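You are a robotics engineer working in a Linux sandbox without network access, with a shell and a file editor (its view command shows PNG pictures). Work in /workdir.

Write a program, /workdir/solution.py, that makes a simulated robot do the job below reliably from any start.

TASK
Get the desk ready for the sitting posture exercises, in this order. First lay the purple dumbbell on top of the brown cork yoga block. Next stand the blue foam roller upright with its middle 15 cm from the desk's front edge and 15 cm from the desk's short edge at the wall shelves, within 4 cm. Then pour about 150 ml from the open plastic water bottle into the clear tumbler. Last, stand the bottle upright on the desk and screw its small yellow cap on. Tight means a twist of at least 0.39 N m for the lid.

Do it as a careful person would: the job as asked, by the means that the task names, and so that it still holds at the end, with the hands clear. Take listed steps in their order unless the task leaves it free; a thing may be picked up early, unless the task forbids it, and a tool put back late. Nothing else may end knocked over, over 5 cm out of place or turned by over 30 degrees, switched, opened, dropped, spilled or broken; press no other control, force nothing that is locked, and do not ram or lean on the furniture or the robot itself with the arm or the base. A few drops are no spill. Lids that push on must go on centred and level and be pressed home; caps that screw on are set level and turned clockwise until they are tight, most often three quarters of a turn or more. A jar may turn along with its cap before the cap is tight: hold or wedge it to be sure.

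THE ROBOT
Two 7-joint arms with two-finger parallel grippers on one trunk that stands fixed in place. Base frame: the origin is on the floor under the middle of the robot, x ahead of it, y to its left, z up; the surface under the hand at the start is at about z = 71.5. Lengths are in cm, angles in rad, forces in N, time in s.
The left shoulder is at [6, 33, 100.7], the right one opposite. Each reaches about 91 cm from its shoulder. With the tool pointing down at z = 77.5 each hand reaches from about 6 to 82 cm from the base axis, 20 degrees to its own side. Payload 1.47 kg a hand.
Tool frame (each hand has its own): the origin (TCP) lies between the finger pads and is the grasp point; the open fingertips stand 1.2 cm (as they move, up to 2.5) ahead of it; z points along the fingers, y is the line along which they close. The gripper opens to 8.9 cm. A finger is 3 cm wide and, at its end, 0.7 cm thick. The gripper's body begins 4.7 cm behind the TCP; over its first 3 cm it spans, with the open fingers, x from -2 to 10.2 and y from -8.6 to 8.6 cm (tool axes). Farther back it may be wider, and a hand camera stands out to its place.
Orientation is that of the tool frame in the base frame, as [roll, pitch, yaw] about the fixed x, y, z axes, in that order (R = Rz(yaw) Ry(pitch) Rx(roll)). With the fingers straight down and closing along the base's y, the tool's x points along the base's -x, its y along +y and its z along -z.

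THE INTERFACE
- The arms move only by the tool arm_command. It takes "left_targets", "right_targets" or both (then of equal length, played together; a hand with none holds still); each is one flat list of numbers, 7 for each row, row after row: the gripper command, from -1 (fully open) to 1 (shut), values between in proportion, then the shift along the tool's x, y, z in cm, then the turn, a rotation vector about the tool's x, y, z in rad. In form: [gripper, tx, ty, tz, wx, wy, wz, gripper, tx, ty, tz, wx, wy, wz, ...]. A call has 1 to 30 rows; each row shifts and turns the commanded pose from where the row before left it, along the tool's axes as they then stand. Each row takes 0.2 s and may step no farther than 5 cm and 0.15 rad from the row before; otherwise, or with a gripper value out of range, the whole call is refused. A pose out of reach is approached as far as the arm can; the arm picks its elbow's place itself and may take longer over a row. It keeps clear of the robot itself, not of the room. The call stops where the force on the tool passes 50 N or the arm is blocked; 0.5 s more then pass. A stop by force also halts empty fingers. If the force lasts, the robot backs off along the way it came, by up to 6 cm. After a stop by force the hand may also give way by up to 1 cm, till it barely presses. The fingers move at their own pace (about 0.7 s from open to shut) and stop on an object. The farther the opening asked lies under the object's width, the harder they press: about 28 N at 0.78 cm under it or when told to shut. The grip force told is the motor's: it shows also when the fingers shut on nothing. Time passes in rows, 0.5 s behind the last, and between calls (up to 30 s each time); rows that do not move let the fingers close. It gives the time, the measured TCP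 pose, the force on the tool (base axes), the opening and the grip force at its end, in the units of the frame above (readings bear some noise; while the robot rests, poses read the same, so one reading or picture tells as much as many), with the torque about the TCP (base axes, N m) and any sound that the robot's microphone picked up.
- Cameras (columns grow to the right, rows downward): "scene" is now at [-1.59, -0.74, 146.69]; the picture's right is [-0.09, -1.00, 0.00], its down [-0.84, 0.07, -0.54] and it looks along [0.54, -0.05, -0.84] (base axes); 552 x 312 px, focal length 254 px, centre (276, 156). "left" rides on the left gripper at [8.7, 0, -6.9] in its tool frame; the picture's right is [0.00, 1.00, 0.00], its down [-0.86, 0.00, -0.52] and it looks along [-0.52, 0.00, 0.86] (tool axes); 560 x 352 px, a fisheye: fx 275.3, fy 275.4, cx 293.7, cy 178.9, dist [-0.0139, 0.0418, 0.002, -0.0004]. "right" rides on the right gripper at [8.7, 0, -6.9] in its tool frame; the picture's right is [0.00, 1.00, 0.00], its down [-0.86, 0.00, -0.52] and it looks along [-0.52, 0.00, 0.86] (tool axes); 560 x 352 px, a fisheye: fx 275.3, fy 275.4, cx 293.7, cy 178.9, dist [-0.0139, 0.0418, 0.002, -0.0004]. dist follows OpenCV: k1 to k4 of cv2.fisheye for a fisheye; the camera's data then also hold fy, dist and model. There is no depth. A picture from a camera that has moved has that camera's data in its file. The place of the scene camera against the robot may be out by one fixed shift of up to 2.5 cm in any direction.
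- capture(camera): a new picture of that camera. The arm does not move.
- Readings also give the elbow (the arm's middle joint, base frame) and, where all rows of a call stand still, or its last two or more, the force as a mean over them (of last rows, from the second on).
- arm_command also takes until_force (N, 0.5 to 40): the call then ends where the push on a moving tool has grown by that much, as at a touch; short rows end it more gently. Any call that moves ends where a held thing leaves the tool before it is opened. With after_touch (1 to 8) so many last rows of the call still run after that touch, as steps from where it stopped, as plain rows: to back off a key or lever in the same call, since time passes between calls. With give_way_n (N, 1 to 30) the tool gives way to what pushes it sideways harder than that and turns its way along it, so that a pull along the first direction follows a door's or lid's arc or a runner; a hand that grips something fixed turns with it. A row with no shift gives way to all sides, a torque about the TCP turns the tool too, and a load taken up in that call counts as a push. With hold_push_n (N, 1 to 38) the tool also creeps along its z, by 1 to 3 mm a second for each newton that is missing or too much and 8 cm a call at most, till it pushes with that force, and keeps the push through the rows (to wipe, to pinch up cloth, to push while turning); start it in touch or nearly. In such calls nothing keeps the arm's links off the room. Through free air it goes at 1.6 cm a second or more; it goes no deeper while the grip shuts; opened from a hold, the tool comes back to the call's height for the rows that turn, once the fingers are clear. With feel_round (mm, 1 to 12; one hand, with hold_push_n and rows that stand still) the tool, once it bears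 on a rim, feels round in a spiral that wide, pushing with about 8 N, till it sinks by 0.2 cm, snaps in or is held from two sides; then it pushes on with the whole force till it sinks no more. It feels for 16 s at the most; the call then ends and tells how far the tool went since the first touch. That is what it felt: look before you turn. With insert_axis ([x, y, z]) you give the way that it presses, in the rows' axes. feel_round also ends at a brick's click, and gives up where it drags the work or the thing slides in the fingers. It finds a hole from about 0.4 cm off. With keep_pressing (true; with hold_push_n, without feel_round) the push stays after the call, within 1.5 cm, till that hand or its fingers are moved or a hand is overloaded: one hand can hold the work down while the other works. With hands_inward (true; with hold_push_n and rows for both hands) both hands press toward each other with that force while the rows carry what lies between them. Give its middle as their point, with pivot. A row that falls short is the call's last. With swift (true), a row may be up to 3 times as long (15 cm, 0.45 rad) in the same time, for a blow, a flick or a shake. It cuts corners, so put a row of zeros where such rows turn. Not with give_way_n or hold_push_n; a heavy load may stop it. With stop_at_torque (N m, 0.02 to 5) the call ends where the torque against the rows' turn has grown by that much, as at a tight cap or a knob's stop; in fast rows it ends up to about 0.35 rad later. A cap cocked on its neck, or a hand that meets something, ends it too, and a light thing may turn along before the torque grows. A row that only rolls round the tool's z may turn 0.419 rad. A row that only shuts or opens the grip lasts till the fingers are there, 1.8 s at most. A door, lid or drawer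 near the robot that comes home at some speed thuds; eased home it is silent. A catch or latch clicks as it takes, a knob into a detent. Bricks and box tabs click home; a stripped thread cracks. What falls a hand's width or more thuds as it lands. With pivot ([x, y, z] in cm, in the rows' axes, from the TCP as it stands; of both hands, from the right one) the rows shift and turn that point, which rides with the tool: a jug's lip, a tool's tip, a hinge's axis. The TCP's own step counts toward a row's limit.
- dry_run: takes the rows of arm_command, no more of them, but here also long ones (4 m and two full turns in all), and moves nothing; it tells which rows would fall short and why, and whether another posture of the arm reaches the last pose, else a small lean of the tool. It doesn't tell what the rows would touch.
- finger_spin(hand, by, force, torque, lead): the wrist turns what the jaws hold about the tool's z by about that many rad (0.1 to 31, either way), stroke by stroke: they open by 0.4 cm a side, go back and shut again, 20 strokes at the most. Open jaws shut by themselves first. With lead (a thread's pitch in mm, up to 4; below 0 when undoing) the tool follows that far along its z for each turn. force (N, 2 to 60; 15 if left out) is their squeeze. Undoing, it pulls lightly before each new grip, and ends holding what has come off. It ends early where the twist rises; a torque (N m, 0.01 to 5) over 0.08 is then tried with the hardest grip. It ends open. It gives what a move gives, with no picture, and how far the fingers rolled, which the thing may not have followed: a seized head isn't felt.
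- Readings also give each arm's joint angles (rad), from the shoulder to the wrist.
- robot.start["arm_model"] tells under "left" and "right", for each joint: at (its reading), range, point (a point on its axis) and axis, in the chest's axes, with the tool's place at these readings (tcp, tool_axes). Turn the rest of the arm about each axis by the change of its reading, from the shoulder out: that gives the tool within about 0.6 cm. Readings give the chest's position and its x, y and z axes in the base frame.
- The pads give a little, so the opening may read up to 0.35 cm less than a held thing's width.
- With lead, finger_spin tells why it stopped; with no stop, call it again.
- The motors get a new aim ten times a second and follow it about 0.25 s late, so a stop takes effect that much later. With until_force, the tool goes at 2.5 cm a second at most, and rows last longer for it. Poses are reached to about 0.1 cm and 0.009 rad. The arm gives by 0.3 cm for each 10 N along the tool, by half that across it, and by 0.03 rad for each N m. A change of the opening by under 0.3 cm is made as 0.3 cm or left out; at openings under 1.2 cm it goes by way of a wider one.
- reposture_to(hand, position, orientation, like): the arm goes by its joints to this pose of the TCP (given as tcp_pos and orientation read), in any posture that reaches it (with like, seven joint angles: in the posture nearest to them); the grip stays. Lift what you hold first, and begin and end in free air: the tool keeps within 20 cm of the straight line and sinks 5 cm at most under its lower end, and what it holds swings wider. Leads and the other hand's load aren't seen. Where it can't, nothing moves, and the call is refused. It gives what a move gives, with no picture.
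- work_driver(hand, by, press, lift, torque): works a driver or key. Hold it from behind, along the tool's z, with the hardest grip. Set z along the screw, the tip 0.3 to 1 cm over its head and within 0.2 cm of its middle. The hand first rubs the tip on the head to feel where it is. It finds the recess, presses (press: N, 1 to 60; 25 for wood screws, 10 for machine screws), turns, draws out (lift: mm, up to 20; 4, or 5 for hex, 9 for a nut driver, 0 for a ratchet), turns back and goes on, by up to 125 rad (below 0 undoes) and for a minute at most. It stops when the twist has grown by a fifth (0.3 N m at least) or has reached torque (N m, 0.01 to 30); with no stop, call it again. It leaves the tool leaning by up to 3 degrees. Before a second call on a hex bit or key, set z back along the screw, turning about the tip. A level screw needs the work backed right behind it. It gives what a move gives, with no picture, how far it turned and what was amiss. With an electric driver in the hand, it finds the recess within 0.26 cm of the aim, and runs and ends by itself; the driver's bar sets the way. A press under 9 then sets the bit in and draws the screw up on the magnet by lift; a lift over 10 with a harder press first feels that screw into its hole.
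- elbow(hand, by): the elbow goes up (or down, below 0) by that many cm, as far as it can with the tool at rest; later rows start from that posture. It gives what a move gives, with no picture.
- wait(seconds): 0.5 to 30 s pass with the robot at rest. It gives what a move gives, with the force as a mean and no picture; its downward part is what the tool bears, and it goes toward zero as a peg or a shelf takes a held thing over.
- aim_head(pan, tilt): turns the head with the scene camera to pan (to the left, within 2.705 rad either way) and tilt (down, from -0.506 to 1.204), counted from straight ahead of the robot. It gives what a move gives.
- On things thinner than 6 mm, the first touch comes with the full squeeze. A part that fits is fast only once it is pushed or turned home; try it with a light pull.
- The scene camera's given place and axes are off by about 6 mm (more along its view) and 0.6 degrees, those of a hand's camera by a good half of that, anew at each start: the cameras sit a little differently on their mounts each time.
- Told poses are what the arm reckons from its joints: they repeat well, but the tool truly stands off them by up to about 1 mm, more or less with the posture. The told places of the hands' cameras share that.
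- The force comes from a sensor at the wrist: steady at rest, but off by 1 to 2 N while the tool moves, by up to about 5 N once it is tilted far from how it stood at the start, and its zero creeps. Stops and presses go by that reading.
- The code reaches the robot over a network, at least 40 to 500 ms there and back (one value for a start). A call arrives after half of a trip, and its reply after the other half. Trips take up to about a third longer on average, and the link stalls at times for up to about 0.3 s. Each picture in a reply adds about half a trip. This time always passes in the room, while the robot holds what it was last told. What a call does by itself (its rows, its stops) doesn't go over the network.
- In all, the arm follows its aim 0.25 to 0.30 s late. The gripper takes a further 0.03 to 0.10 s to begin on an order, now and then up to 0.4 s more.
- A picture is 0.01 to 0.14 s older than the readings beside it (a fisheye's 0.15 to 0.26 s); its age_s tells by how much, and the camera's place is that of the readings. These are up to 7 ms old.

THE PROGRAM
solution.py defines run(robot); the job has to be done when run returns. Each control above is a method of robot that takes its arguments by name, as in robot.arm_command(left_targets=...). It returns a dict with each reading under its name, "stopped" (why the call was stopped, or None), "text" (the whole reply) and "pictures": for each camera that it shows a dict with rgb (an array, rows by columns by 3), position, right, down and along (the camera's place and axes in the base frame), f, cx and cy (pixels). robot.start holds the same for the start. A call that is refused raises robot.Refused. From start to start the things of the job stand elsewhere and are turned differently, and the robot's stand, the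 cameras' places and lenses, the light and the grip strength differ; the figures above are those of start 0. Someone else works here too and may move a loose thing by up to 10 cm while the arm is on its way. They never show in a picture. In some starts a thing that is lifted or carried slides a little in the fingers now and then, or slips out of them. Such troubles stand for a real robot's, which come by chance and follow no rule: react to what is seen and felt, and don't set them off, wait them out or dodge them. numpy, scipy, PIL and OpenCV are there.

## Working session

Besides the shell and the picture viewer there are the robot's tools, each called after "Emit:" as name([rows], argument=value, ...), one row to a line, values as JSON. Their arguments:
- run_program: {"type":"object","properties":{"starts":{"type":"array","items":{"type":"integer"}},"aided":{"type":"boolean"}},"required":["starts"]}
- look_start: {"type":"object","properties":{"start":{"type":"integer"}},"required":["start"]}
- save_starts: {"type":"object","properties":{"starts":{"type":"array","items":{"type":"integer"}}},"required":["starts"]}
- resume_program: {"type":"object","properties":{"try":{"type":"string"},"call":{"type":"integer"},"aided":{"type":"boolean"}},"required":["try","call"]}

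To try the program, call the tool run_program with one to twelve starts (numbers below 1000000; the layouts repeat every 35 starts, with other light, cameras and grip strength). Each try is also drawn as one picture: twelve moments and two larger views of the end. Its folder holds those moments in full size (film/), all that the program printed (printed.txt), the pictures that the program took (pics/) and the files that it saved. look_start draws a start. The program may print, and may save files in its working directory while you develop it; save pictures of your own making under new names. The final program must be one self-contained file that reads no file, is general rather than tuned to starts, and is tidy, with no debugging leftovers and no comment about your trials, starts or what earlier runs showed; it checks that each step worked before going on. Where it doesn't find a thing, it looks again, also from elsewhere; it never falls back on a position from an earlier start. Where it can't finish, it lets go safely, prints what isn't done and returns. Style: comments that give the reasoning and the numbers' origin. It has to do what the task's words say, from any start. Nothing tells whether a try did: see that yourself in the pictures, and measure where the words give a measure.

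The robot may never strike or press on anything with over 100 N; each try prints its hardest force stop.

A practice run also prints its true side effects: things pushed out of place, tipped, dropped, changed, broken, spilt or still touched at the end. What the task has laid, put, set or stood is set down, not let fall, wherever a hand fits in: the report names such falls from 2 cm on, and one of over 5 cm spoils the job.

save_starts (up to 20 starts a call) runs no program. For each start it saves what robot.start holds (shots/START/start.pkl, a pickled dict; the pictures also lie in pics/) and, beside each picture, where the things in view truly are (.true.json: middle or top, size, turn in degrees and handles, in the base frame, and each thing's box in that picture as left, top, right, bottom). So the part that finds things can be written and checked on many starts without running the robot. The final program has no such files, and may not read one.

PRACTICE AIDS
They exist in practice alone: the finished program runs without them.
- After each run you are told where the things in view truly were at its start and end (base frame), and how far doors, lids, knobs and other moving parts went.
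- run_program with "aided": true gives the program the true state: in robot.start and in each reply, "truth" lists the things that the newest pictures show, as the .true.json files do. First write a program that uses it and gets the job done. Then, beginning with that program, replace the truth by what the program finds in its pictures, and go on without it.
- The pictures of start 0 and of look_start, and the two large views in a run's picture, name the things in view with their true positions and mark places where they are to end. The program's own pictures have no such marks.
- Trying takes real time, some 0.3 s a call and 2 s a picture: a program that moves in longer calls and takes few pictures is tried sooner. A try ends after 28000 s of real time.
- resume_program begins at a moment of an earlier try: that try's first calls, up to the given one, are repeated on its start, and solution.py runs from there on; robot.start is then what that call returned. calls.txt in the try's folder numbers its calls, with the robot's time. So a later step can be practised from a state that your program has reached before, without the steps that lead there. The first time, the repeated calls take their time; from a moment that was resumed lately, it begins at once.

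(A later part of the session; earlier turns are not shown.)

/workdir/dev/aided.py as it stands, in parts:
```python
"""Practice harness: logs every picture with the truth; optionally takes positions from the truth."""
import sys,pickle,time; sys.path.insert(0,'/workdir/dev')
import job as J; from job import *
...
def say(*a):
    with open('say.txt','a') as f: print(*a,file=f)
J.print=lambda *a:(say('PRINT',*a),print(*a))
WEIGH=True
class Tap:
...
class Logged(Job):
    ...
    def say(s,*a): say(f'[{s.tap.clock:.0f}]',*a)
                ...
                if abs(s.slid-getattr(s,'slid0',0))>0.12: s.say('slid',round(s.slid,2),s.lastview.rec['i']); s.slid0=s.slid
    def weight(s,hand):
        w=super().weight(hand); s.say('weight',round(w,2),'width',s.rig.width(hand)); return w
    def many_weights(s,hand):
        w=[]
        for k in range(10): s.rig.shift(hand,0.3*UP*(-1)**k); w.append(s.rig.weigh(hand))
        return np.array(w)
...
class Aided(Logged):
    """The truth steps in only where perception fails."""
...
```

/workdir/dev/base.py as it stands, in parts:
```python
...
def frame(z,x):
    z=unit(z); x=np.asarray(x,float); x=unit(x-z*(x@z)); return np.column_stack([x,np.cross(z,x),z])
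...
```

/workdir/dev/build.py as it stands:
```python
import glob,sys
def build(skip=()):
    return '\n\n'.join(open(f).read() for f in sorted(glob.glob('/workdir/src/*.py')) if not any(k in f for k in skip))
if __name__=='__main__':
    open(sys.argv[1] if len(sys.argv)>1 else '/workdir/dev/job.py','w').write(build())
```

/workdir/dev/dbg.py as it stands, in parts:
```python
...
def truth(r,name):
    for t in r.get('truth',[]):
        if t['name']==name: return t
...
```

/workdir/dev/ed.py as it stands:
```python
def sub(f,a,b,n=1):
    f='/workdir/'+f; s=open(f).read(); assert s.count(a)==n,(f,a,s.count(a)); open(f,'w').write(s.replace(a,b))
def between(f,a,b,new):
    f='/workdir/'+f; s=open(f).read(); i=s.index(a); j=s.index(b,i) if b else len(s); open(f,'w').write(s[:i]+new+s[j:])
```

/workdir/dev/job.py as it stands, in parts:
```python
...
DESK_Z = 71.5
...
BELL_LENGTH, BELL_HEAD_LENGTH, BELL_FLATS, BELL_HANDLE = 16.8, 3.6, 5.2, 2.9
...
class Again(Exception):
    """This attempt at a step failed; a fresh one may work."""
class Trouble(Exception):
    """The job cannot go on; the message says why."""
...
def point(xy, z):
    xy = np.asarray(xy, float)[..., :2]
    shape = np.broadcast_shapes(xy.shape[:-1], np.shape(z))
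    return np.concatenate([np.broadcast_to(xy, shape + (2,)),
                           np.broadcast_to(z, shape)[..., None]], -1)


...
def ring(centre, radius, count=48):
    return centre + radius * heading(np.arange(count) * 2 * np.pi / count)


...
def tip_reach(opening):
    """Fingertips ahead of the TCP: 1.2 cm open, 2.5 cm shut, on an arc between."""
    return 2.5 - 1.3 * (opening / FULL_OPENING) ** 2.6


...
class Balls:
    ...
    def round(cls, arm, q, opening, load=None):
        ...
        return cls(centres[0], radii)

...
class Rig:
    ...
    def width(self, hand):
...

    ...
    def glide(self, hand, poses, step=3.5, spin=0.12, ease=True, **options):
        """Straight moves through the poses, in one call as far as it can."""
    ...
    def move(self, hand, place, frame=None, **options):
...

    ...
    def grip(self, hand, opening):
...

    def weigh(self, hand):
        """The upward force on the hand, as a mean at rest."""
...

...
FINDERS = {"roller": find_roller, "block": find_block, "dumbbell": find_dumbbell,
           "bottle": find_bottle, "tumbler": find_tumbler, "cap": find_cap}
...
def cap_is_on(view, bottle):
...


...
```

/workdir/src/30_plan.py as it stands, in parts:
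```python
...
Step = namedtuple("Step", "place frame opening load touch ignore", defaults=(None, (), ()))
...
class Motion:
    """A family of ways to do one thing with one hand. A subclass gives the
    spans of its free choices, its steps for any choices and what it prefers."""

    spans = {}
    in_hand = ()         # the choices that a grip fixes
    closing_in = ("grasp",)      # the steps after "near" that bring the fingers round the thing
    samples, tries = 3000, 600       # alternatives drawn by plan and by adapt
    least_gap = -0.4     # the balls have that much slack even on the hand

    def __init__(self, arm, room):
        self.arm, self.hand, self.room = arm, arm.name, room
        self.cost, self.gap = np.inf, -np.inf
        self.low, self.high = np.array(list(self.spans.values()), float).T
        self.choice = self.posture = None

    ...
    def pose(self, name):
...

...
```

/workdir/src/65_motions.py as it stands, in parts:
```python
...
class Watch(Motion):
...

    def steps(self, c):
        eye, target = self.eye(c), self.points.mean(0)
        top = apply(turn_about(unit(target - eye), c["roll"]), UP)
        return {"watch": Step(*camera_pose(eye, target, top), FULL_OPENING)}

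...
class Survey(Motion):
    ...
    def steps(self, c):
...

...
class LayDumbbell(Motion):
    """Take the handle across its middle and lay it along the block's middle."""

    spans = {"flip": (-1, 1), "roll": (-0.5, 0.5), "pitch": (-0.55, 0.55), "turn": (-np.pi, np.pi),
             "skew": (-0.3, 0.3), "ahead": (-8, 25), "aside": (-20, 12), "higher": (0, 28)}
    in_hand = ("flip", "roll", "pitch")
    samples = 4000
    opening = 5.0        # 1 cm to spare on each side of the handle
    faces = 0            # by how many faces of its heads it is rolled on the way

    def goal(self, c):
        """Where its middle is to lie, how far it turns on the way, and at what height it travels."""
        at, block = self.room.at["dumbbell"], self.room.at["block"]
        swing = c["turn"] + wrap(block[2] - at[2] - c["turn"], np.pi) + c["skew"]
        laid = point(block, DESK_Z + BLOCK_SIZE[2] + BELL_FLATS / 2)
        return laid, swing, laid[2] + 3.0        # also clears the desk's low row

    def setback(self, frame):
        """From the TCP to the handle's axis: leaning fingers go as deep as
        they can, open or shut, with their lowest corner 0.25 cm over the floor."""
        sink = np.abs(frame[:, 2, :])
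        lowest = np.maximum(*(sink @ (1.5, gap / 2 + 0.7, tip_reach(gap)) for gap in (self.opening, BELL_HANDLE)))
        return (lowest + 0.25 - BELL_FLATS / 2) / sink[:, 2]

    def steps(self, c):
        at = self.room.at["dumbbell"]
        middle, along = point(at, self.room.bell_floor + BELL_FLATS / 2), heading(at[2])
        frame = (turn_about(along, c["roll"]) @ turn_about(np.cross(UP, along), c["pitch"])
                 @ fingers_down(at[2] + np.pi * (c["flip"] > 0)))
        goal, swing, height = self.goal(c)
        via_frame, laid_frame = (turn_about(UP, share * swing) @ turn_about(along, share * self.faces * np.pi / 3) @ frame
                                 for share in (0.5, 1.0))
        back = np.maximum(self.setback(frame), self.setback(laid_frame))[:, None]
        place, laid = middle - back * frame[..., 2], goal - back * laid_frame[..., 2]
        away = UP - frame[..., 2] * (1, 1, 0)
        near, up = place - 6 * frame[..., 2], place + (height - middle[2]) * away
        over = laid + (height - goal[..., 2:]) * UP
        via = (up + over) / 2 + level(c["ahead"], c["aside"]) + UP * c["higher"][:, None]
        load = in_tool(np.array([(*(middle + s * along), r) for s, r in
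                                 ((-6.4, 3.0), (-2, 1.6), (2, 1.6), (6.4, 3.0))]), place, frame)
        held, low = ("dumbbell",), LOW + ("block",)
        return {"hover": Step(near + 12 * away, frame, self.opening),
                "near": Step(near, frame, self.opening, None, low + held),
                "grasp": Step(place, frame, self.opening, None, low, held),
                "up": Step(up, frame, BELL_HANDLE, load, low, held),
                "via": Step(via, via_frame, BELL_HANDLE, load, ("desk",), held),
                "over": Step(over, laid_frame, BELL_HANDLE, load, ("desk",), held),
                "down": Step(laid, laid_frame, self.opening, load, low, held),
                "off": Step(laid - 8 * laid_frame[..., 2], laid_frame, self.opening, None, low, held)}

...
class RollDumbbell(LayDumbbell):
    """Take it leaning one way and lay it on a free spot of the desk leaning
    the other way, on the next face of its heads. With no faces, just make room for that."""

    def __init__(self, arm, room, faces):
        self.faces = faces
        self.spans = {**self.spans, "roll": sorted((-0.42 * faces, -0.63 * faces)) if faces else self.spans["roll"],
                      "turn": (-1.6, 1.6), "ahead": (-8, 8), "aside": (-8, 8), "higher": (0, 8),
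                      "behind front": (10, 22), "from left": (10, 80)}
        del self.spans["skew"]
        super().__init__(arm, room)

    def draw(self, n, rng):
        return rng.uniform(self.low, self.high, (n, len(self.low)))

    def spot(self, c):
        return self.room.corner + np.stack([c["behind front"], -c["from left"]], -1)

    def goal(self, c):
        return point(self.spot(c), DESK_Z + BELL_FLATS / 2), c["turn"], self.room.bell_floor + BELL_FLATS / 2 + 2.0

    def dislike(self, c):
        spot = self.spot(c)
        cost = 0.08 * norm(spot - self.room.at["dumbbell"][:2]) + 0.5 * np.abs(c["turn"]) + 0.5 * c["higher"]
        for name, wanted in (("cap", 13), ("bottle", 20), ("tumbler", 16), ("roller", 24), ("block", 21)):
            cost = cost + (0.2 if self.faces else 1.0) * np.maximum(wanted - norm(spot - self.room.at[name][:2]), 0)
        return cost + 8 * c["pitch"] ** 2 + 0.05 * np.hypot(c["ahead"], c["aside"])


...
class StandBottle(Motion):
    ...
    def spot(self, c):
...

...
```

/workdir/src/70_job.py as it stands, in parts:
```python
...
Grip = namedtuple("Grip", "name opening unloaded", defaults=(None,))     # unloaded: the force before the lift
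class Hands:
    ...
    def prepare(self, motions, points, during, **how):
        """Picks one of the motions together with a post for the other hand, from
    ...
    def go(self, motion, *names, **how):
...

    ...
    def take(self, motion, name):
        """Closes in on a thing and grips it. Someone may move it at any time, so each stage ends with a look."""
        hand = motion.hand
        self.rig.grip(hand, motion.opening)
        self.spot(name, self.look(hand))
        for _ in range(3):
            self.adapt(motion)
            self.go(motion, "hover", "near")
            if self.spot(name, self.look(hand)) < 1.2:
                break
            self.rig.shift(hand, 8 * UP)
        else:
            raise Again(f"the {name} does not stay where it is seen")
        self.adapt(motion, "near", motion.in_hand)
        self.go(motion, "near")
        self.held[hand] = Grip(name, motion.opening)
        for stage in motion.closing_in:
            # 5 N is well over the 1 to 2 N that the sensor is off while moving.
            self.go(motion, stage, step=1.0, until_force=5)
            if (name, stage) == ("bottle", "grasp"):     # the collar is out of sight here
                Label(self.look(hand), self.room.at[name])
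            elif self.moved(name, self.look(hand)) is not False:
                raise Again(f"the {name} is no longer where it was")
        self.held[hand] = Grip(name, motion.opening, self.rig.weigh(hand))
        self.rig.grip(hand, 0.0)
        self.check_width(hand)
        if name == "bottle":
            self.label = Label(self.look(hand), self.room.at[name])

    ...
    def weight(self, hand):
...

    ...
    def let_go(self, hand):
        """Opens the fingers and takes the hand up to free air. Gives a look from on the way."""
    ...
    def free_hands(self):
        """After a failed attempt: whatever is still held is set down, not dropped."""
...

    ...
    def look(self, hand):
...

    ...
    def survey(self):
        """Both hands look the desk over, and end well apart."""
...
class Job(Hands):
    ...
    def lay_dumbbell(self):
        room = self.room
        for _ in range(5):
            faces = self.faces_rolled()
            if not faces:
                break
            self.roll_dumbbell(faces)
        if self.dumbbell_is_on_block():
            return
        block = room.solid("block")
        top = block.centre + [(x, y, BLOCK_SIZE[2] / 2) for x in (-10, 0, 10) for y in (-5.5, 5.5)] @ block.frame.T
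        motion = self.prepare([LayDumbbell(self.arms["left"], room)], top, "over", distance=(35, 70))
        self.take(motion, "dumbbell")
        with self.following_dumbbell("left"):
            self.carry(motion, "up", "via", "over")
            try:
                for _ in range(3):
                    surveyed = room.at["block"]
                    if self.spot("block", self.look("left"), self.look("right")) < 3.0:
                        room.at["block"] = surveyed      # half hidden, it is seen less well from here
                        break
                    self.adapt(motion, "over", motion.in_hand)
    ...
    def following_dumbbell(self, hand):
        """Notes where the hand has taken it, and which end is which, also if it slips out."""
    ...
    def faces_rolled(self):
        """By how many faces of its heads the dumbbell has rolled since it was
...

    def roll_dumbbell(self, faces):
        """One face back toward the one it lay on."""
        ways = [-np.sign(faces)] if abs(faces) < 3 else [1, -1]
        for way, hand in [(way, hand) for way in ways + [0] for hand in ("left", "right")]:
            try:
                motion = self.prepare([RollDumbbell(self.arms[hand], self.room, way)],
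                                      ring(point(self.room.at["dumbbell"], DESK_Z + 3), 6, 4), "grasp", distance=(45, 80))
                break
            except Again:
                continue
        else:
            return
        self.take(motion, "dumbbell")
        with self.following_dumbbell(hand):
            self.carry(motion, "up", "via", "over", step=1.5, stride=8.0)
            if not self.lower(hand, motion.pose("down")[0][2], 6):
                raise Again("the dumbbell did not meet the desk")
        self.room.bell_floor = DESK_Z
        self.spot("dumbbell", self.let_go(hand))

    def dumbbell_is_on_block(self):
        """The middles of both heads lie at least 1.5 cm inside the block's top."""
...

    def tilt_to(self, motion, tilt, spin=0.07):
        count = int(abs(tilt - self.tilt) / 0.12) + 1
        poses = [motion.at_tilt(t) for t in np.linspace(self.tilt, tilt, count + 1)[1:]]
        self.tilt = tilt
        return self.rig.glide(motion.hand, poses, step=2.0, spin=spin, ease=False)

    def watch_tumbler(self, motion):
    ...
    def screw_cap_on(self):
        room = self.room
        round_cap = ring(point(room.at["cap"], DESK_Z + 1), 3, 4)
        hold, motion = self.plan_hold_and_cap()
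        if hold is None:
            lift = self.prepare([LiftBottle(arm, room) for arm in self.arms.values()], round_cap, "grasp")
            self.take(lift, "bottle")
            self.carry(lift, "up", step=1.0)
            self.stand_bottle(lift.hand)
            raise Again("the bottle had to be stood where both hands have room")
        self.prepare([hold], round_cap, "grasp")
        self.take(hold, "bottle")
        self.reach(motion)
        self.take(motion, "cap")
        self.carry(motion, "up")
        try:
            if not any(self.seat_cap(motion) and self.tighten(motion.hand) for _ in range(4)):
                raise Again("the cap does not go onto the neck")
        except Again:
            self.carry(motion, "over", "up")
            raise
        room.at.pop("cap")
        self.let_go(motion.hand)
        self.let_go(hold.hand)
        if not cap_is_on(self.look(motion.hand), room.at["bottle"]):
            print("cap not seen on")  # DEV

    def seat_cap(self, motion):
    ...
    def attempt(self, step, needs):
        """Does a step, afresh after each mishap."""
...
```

Emit:
resume_program(try="018_start7", call=24, aided=true)

```text
start 7: the program ran to its end; ended at 53 s after 14 calls; force stops 0; side effects: dumbbell tipped; dumbbell was let fall 3 cm into its place; picture: runs/023_start7/film.png
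truly, at the start (base frame, cm): dumbbell middle [42.0, 3.0, 74.1], turned 0.0 degrees; yoga block middle [74.3, 33.2, 75.2], turned 168.0 degrees; foam roller middle [49.2, 15.0, 86.5], turned 172.0 degrees; desk top [71.5, -30.0, 71.5], turned -90.0 degrees; water bottle middle [42.7, -12.0, 82.1], turned -85.0 degrees; tumbler middle [45.9, -25.4, 76.1], turned 154.0 degrees; start key middle [60.7, -19.5, 75.1], slid to -0.0 (shut 0.0, open 0.2); timer dial middle [62.4, -11.6, 75.9], turned to 0.0 degrees (shut 0.0, open 270.0); lid middle [34.0, -5.0, 72.1], turned -90.0 degrees; stretch timer middle [62.0, -15.0, 73.3], turned -90.0 degrees; hourglass middle [73.5, -25.5, 77.7], turned -90.0 degrees; massage ball middle [66.0, 4.0, 75.2], turned -90.0 degrees
truly, at the end (base frame, cm): dumbbell middle [41.5, 4.4, 74.1], turned 0.0 degrees; yoga block middle [74.3, 33.2, 75.2], turned 168.0 degrees; foam roller middle [49.2, 15.0, 86.5], turned 172.0 degrees; desk top [71.5, -30.0, 71.5], turned -90.0 degrees; water bottle middle [42.7, -12.0, 82.1], turned -85.0 degrees; tumbler middle [45.9, -25.4, 76.1], turned 154.0 degrees; lid middle [34.0, -5.0, 72.1], turned -90.0 degrees; massage ball middle [66.0, 4.0, 75.2], turned -90.0 degrees; timer dial middle [62.4, -11.6, 75.9], turned to 0.0 degrees (shut 0.0, open 270.0); ball tray middle [66.0, 8.0, 73.0], turned -90.0 degrees; massage ball middle [66.0, 12.0, 75.2], turned -90.0 degrees; hourglass middle [73.5, -25.5, 77.7], turned -90.0 degrees; stretch timer middle [62.0, -15.0, 73.3], turned -90.0 degrees; resistance tube middle [83.8, 0.7, 72.1]; water jug middle [103.0, -15.0, 82.0], turned -80.0 degrees; resistance tube grip middle [74.8, 14.6, 72.8], turned -90.0 degrees
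truly, parts that move: start key slides from 0 (shut) to 2 (open) mm: -0 at the start, -0 to -0 on the way, -0 at the end; timer dial turns from 0 (shut) to 270 (open) degrees: 0 at the start, 0 to 0 on the way, 0 at the end
start 43.1 [42.1  2.8 75.1] in hand [-0.23 -0.08  0.98] z 74.1 1 28.1 2.88 [-1.7, -2.4, 0.6] [-0.04, -0.26, -0.1]
1 45.7 [42.   2.8 76. ] in hand [-0.25 -0.08  0.96] z 75.0 1 28.1 2.88 [0.3, 0.0, -9.9] [-0.02, 0.03, 0.01]
2 48.1 [41.7  2.5 77.1] in hand [-0.24 -0.04  0.98] z 76.1 1 27.8 2.88 [0.0, 0.0, -9.7] [-0.03, -0.02, -0.01]
3 50.5 [41.6  2.3 78.1] in hand [-0.24 -0.    0.99] z 77.1 1 28.0 2.88 [0.6, -0.3, -9.7] [0.01, 0.07, 0.02]
stopped stopped in row 2 (left hand): the held thing left the tool; the commanded pose is now the measured one
4 53.1 [41.5  2.2 79.1] in hand [-0.87 -1.31  5.28] z 74.1 60 19.6 0.0 [0.4, 0.2, 0.0] [-0.04, 0.05, 0.01]
```

```bash
cd /workdir; cat > tmp/e.py <<'E'
import sys; sys.path.insert(0,'/workdir/dev')
from ed import *
sub('src/30_plan.py','''    samples, tries = 3000''','''    snug = None          # opening for a second, deeper grip at the step "deep"
    samples, tries = 3000''')
sub('src/65_motions.py','''    opening = 5.0        # 1 cm to spare on each side of the handle
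''','''    opening, snug = 5.0, 3.6     # 1 cm to spare on each side of the handle; once it is centred, a third of that
''')
between('src/65_motions.py','    def setback(self, frame):','    def steps(self, c):\n        at = self.room.at["dumbbell"]','''    def setback(self, frame, opening):
        """From the TCP to the handle's axis: leaning fingers go as deep as
        they can, open or shut, with their lowest corner 0.2 cm over the floor."""
        sink = np.abs(frame[:, 2, :])
        lowest = np.maximum(*(sink @ (1.5, gap / 2 + 0.7, tip_reach(gap)) for gap in (opening, BELL_HANDLE)))
        return ((lowest + 0.2 - BELL_FLATS / 2) / sink[:, 2])[:, None]

''')
sub('src/65_motions.py','''        back = np.maximum(self.setback(frame), self.setback(laid_frame))[:, None]
''','''        back = np.maximum(self.setback(frame, self.snug), self.setback(laid_frame, self.snug))
''')
sub('src/65_motions.py','''                "grasp": Step(place, frame, self.opening, None, low, held),
                "up": Step(up, frame, BELL_HANDLE''','''                "grasp": Step(middle - self.setback(frame, self.opening) * frame[..., 2], frame, self.opening, None, low, held),
                "deep": Step(place, frame, self.snug, None, low, held),
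                "up": Step(up, frame, BELL_HANDLE''')
sub('src/65_motions.py','''                "down": Step(laid, laid_frame, self.opening, load, low, held),
                "off": Step(laid - 8 * laid_frame[..., 2], laid_frame, self.opening, None, low, held)}''','''                "down": Step(laid, laid_frame, self.snug, load, low, held),
                "off": Step(laid - 8 * laid_frame[..., 2], laid_frame, self.snug, None, low, held)}''')
sub('src/65_motions.py','near, up = place - 6 * frame[..., 2]','near, up = place - 6.5 * frame[..., 2]')
sub('src/70_job.py','''        self.held[hand] = Grip(name, motion.opening, self.rig.weigh(hand))
        self.rig.grip(hand, 0.0)
''','''        self.held[hand] = Grip(name, motion.snug or motion.opening, self.rig.weigh(hand))
        if motion.snug:
            self.rig.grip(hand, 0.0)
            self.rig.grip(hand, motion.snug)
            self.rig.move(hand, motion.pose("deep")[0], step=0.25, ease=False, until_force=4)
        self.rig.grip(hand, 0.0)
''')
sub('dev/aided.py','''    def weight(s,hand):
        w=super().weight(hand); s.say('weight',round(w,2),'width',s.rig.width(hand)); return w''','''    def weight(s,hand):
        w=super().weight(hand); d=''
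        if DEPTH and s.held[hand].name=='dumbbell':
            s.look(hand); p,f=s.rig.pose(hand); d=(s.tap.truth['dumbbell']['centre']-p)@f
        s.say('weight',round(w,2),'width',s.rig.width(hand),d); return w''')
sub('dev/aided.py','WEIGH=True','WEIGH=True; DEPTH=False')
E
python3 tmp/e.py; python3 dev/build.py; cat > solution.py <<'E'
import sys; sys.path.insert(0,'/workdir/dev')
import aided; from job import *; import job as J, pickle
aided.DEPTH=True
def run(robot):
    j=aided.Aided(aided.Tap(robot)); j.survey()
    try:
        j.faces_rolled()
        for k in range(4):
            try: j.roll_dumbbell(-1 if k<3 else 1)
            except Again as e: j.say('AGAIN',e); j.free_hands(); j.survey()
            j.faces_rolled()
        j.attempt(j.lay_dumbbell,FINDERS)
    finally: pickle.dump(j.log,open('log.pkl','wb'))
E
```

```text
(no output)
```

Emit:
run_program(starts=[0,7], aided=true)

```text
start 0: the program ran to its end; ended at 465 s after 304 calls; force stops 0; side effects: none; picture: runs/024_start0/film.png
truly, at the start (base frame, cm): dumbbell middle [37.0, 3.0, 74.1], turned 0.0 degrees; yoga block middle [58.4, 35.2, 75.2], turned -59.0 degrees; foam roller middle [37.0, 15.0, 86.5], turned -90.0 degrees; desk top [66.5, -30.0, 71.5], turned -90.0 degrees; water bottle middle [32.2, -21.8, 82.1], turned -127.0 degrees; tumbler middle [39.4, -41.1, 76.1], turned -98.0 degrees; start key middle [55.7, -19.5, 75.1], slid to -0.0 (shut 0.0, open 0.2); timer dial middle [57.4, -11.6, 75.9], turned to 0.0 degrees (shut 0.0, open 270.0); stretch timer middle [57.0, -15.0, 73.3], turned -90.0 degrees; hourglass middle [68.5, -25.5, 77.7], turned -90.0 degrees
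truly, at the end (base frame, cm): dumbbell middle [58.1, 35.5, 81.6], turned -64.0 degrees; yoga block middle [58.4, 35.2, 75.2], turned -59.0 degrees; foam roller middle [37.0, 15.0, 86.5], turned -90.0 degrees; desk top [66.5, -30.0, 71.5], turned -90.0 degrees; water bottle middle [32.2, -21.8, 82.1], turned -127.0 degrees; tumbler middle [39.4, -41.1, 76.1], turned -98.0 degrees; massage ball middle [61.0, 4.0, 75.2], turned -90.0 degrees; timer dial middle [57.4, -11.6, 75.9], turned to 0.0 degrees (shut 0.0, open 270.0); massage ball middle [61.0, 12.0, 75.2], turned -90.0 degrees; resistance tube middle [78.8, 0.7, 72.1]; ball tray middle [61.0, 8.0, 73.0], turned -90.0 degrees; resistance tube grip middle [69.8, 14.6, 72.8], turned -90.0 degrees; stretch timer middle [57.0, -15.0, 73.3], turned -90.0 degrees; hourglass middle [68.5, -25.5, 77.7], turned -90.0 degrees; start key middle [55.7, -19.5, 75.1], slid to -0.0 (shut 0.0, open 0.2); water jug middle [98.0, -15.0, 82.0], turned -80.0 degrees
truly, parts that move: start key slides from 0 (shut) to 2 (open) mm: -0 at the start, -0 to -0 on the way, -0 at the end; timer dial turns from 0 (shut) to 270 (open) degrees: 0 at the start, 0 to 0 on the way, 0 at the end

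start 7: the program ran to its end; ended at 330 s after 204 calls; force stops 0; side effects: none; picture: runs/024_start7/film.png
truly, at the start (base frame, cm): dumbbell middle [42.0, 3.0, 74.1], turned 0.0 degrees; yoga block middle [74.3, 33.2, 75.2], turned 168.0 degrees; foam roller middle [49.2, 15.0, 86.5], turned 172.0 degrees; desk top [71.5, -30.0, 71.5], turned -90.0 degrees; water bottle middle [42.7, -12.0, 82.1], turned -85.0 degrees; tumbler middle [45.9, -25.4, 76.1], turned 154.0 degrees; start key middle [60.7, -19.5, 75.1], slid to -0.0 (shut 0.0, open 0.2); timer dial middle [62.4, -11.6, 75.9], turned to 0.0 degrees (shut 0.0, open 270.0); lid middle [34.0, -5.0, 72.1], turned -90.0 degrees; stretch timer middle [62.0, -15.0, 73.3], turned -90.0 degrees; hourglass middle [73.5, -25.5, 77.7], turned -90.0 degrees; massage ball middle [66.0, 4.0, 75.2], turned -90.0 degrees
truly, at the end (base frame, cm): dumbbell middle [74.4, 32.4, 81.6], turned -12.0 degrees; yoga block middle [74.3, 33.2, 75.2], turned 168.0 degrees; foam roller middle [49.2, 15.0, 86.5], turned 172.0 degrees; desk top [71.5, -30.0, 71.5], turned -90.0 degrees; water bottle middle [42.7, -12.0, 82.1], turned -85.0 degrees; tumbler middle [45.9, -25.4, 76.1], turned 154.0 degrees; massage ball middle [66.0, 12.0, 75.2], turned -90.0 degrees; massage ball middle [66.0, 4.0, 75.2], turned -90.0 degrees; ball tray middle [66.0, 8.0, 73.0], turned -90.0 degrees; resistance tube grip middle [74.8, 14.6, 72.8], turned -90.0 degrees; timer dial middle [62.4, -11.6, 75.9], turned to 0.0 degrees (shut 0.0, open 270.0)
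truly, parts that move: start key slides from 0 (shut) to 2 (open) mm: -0 at the start, -0 to -0 on the way, -0 at the end; timer dial turns from 0 (shut) to 270 (open) degrees: 0 at the start, 0 to 0 on the way, 0 at the end
```

```bash
cd /workdir; cat runs/024_start0/say.txt | cut -c1-150; echo; cat runs/024_start7/say.txt | cut -c1-150
```

```text
[10] saw cap [28.79 -4.98  0.  ] [0, 1, 2, 3]
[20] faces rolled 0 true tilt 0 # 4 
[40] prepared RollDumbbell left cost 7.4 gap 1.7 [ 0.57 -0.58 -0.08 -1.27 -0.6  -5.5   2.48 17.33 53.36]
   [53] arm_command stopped in row 2 (left hand): the force on the tool changed by as much as was asked; the c
[54] took dumbbell width 2.88 unloaded 0.27
[56] weight 10.17 width 2.88 [ 0.29 -0.01  1.67]
[59] weight 10.05 width 2.88 [0.25 0.02 1.68]
[62] weight 9.87 width 2.88 [0.26 0.01 1.73]
[66] weight 9.99 width 2.88 [ 0.21 -0.03  1.67]
   [69] arm_command stopped in row 9 (left hand): the force on the tool changed by as much as was asked; the c
[69] lowered to 0.39
[82] faces rolled 1 true tilt 60 # 13 
[101] prepared RollDumbbell left cost 9.6 gap 1.8 [-0.17 -0.63  0.47  1.6  -4.1   1.84  3.35 14.81 55.98]
[114] took dumbbell width 2.88 unloaded 0.3
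[118] weight 9.91 width 2.88 [0.4  0.05 1.58]
[122] weight 9.93 width 2.88 [0.46 0.05 1.64]
[126] weight 9.9 width 2.88 [0.33 0.   1.57]
   [129] arm_command stopped in row 11 (left hand): the force on the tool changed by as much as was asked; the 
[129] lowered to -0.09
[139] WRONG dumbbell [21] [  0.4   -1.27 -11.23]
[139] faces rolled 2 true tilt 120 # 21 
[156] prepared RollDumbbell right cost 6.9 gap 1.4 [ 0.98 -0.52 -0.16 -1.6   0.35  1.75  0.   17.17 55.44]
[169] took dumbbell width 2.88 unloaded -0.83
[171] weight 10.05 width 2.88 [-0.08  0.04  1.31]
[175] weight -5.39 width 2.48 [0.15 0.14 3.31]
[175] AGAIN the hand does not bear the dumbbell
   [176] arm_command stopped in row 2 (right hand): the force on the tool changed by as much as was asked; the 
[204] faces rolled 3 true tilt 180 # 32 
[220] prepared RollDumbbell left cost 17.3 gap 0.1 [-0.17  0.63 -0.46  0.72 -2.05 -0.36  2.82 20.74 40.74]
[221] adapt RollDumbbell None [-0.28  0.61 -0.52  0.88 -2.4   0.84  1.86 20.73 38.9 ]
[224] adapt RollDumbbell near [-0.28  0.61 -0.52  0.77 -2.09  1.28  1.51 20.26 41.58]
[234] took dumbbell width 2.88 unloaded 0.23
[237] weight 9.98 width 2.88 [-0.04 -0.04  2.03]
[240] weight 9.99 width 2.88 [0.03 0.07 2.01]
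[244] weight 10.0 width 2.88 [-0.03 -0.01  2.02]
   [247] arm_command stopped in row 11 (left hand): the force on the tool changed by as much as was asked; the 
[247] lowered to 0.05
[255] faces rolled 2 true tilt 120 # 40 
[255] == lay_dumbbell
[257] faces rolled 2 true tilt 120 # 41 
[272] prepared RollDumbbell left cost 7.9 gap 1.7 [-0.86 -0.45 -0.06  0.47 -4.09  2.16  1.43 18.35 51.76]
[286] took dumbbell width 2.88 unloaded 0.52
[288] weight 10.04 width 2.88 [-0.18  0.06  0.89]
[291] weight 9.85 width 2.88 [-0.16  0.01  0.96]
[294] weight 9.94 width 2.88 [-0.15  0.08  0.92]
   [297] arm_command stopped in row 11 (left hand): the force on the tool changed by as much as was asked; the 
[297] lowered to -0.06
[308] faces rolled 2 true tilt 120 # 49 
[324] prepared RollDumbbell left cost 7.1 gap 1.4 [-0.96  0.59  0.28  1.13  0.18  2.86  0.07 16.12 53.69]
[336] took dumbbell width 2.88 unloaded 0.68
[340] weight 9.87 width 2.88 [0.13 0.02 1.64]
[343] weight 10.03 width 2.88 [0.15 0.02 1.68]
[348] weight 10.1 width 2.88 [ 0.16 -0.01  1.57]
   [351] arm_command stopped in row 10 (left hand): the force on the tool changed by as much as was asked; the 
[351] lowered to 0.16
[363] faces rolled 1 true tilt 60 # 57 
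[376] prepared RollDumbbell left cost 10.0 gap 0.9 [-0.96  0.56 -0.42  1.46  2.25  0.74  0.47 16.42 56.49]
[376] adapt RollDumbbell None [-0.96  0.58 -0.38  1.59  1.9   0.84  0.   16.52 55.41]
[380] adapt RollDumbbell near [-0.96  0.58 -0.38  1.6   0.83 -2.22  0.05 17.4  54.64]
[390] took dumbbell width 2.88 unloaded 0.27
[393] weight 9.5 width 2.88 [-0.05  0.    1.8 ]
[398] weight 9.56 width 2.88 [-0.02  0.01  1.78]
[402] weight 9.52 width 2.88 [ 0.04 -0.09  1.86]
   [405] arm_command stopped in row 10 (left hand): the force on the tool changed by as much as was asked; the 
[405] lowered to 0.18
[416] faces rolled 0 true tilt 0 # 65 
[431] prepared LayDumbbell left cost 1.9 gap 2.2 [-0.45  0.01 -0.04  0.26  0.01  2.49 -3.1   0.  ]
   [444] arm_command stopped in row 2 (left hand): the force on the tool changed by as much as was asked; the c
[445] took dumbbell width 2.84 unloaded 0.35
[448] weight 9.88 width 2.84 [ 0.21 -0.    0.2 ]
[452] weight 9.86 width 2.84 [0.22 0.   0.2 ]
[456] weight 9.65 width 2.84 [ 0.18 -0.01  0.17]
   [460] arm_command stopped in row 15 (left hand): the force on the tool changed by as much as was asked; the 
[460] lowered to 0.09

[19] faces rolled 0 true tilt 0 # 4 
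[39] prepared RollDumbbell left cost 26.9 gap -0.1 [ 0.64 -0.54 -0.39 -0.93 -1.71  2.88  4.19 10.   38.79]
[40] adapt RollDumbbell None [ 0.69 -0.54 -0.4  -0.94 -3.13  1.53  4.43 10.   35.41]
[43] adapt RollDumbbell near [ 0.69 -0.54 -0.4  -1.18 -5.77  5.59  0.88 21.99 48.75]
[54] took dumbbell width 2.88 unloaded 0.29
[57] weight 9.71 width 2.88 [-0.49  0.02  1.65]
[61] weight 9.9 width 2.88 [-0.38  0.01  1.71]
[64] weight 10.03 width 2.88 [-0.42  0.04  1.72]
[68] weight 9.96 width 2.88 [-0.37 -0.01  1.68]
   [72] arm_command stopped in row 12 (left hand): the force on the tool changed by as much as was asked; the 
[72] lowered to -0.1
[83] faces rolled 1 true tilt 60 # 13 
[104] prepared RollDumbbell right cost 31.0 gap -0.4 [-0.69 -0.42  0.28  1.6  -5.25  3.02  6.45 15.54 44.41]
[106] AGAIN no clear way on for the right arm
[134] faces rolled 1 true tilt 60 # 19 
[158] prepared RollDumbbell left cost 21.3 gap 0.7 [ 0.92  0.47 -0.34  0.11 -7.12  6.68  0.7  10.   38.59]
[160] adapt RollDumbbell None [ 0.97  0.48 -0.34  0.16 -5.6   5.43  0.82 10.   37.8 ]
[163] adapt RollDumbbell near [ 0.97  0.48 -0.34  0.12 -4.91  4.2   0.28 10.   37.49]
[174] took dumbbell width 2.88 unloaded -0.28
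[176] weight 9.51 width 2.88 [-0.18  0.04  1.7 ]
[179] weight 9.51 width 2.88 [-0.25  0.02  1.7 ]
[182] weight 9.47 width 2.88 [-0.21  0.03  1.7 ]
[185] weight 9.39 width 2.88 [-0.18  0.02  1.72]
   [188] arm_command stopped in row 11 (left hand): the force on the tool changed by as much as was asked; the 
[188] lowered to 0.15
[197] faces rolled 1 true tilt 60 # 28 
[212] prepared RollDumbbell left cost 8.2 gap 2.5 [-0.44  0.47 -0.14 -0.58 -4.78  1.77  2.74 10.12 10.  ]
[227] took dumbbell width 2.88 unloaded 0.16
[230] weight 9.92 width 2.88 [-0.39  0.03  1.25]
[233] weight 10.08 width 2.88 [-0.38  0.04  1.17]
[236] weight 9.98 width 2.88 [-0.37  0.04  1.19]
[240] weight 9.99 width 2.88 [-0.34  0.07  1.18]
[242] AGAIN the fingers are not on the dumbbell
   [242] arm_command stopped in row 1 (left hand): the held thing left the tool; the commanded pose is now the 
[274] faces rolled 0 true tilt 0 # 41 
[274] == lay_dumbbell
[276] faces rolled 0 true tilt 0 # 42 
[292] prepared LayDumbbell left cost 2.6 gap 2.2 [-0.01 -0.04 -0.17  0.68  0.01 -5.18  7.93  0.  ]
[307] took dumbbell width 2.85 unloaded 0.1
[310] weight 9.64 width 2.85 [-0.45  0.09  0.75]
[314] weight 9.93 width 2.85 [-0.54  0.02  0.78]
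[319] weight 9.76 width 2.85 [-0.52 -0.03  0.81]
   [323] arm_command stopped in row 14 (left hand): the force on the tool changed by as much as was asked; the 
[323] lowered to 0.6
```

```bash
cd /workdir; cat > tmp/e.py <<'E'
import sys; sys.path.insert(0,'/workdir/dev')
from ed import *
sub('src/65_motions.py','''With no faces, just make room for that."""

''','''With no faces, just make room for that."""

    least_gap = 0.3

''')
sub('src/70_job.py','''        for _ in range(5):
            faces = self.faces_rolled()
            if not faces:
                break
            self.roll_dumbbell(faces)
''','''        for _ in range(7):       # three faces at most, and each may need room to be made first
            faces = self.faces_rolled()
            if not faces or not self.roll_dumbbell(faces):
                break
''')
between('src/70_job.py','    def roll_dumbbell','        self.take(motion, "dumbbell")\n        with self.following_dumbbell(hand)','''    def roll_dumbbell(self, faces):
        """One face back toward the one it lay on. Tells whether there was a way."""
        points = ring(point(self.room.at["dumbbell"], DESK_Z + 3), 6, 4)
        for ways in ([-np.sign(faces)] if abs(faces) < 3 else [1, -1], [0]):
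            try:
                motion = self.prepare([RollDumbbell(arm, self.room, way) for arm in self.arms.values() for way in ways],
                                      points, "grasp", distance=(45, 80))
                break
            except Again:
                continue
        else:
            return False
        hand = motion.hand
''')
sub('src/70_job.py','''        self.spot("dumbbell", self.let_go(hand))
''','''        self.spot("dumbbell", self.let_go(hand))
        return True
''')
sub('src/70_job.py','''        self.tilt = tilt
        return self.rig.glide(motion.hand, poses, step=2.0, spin=spin, ease=False)
''','''        self.tilt = min(self.tilt, tilt)
        stopped = self.rig.glide(motion.hand, poses, step=2.0, spin=0.07, ease=False)
        if stopped:
            raise Again(stopped)
        self.tilt = tilt
''')
sub('src/70_job.py','def tilt_to(self, motion, tilt, spin=0.07):','def tilt_to(self, motion, tilt):')
sub('src/70_job.py','''        self.let_go(motion.hand)
        self.let_go(hold.hand)
        if not cap_is_on(self.look(motion.hand), room.at["bottle"]):
            print("cap not seen on")  # DEV
''','''        views = [self.let_go(motion.hand), self.let_go(hold.hand), self.look(motion.hand)]
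        if not any(cap_is_on(view, room.at["bottle"]) for view in views):
            raise Trouble("the cap does not show on the bottle")
''')
E
python3 tmp/e.py; python3 dev/build.py; cat > solution.py <<'E'
import sys; sys.path.insert(0,'/workdir/dev')
import aided
def run(robot): aided.go(robot,aided.Logged)
E
cp solution.py dev/stub_logged.py
```

```text
(no output)
```

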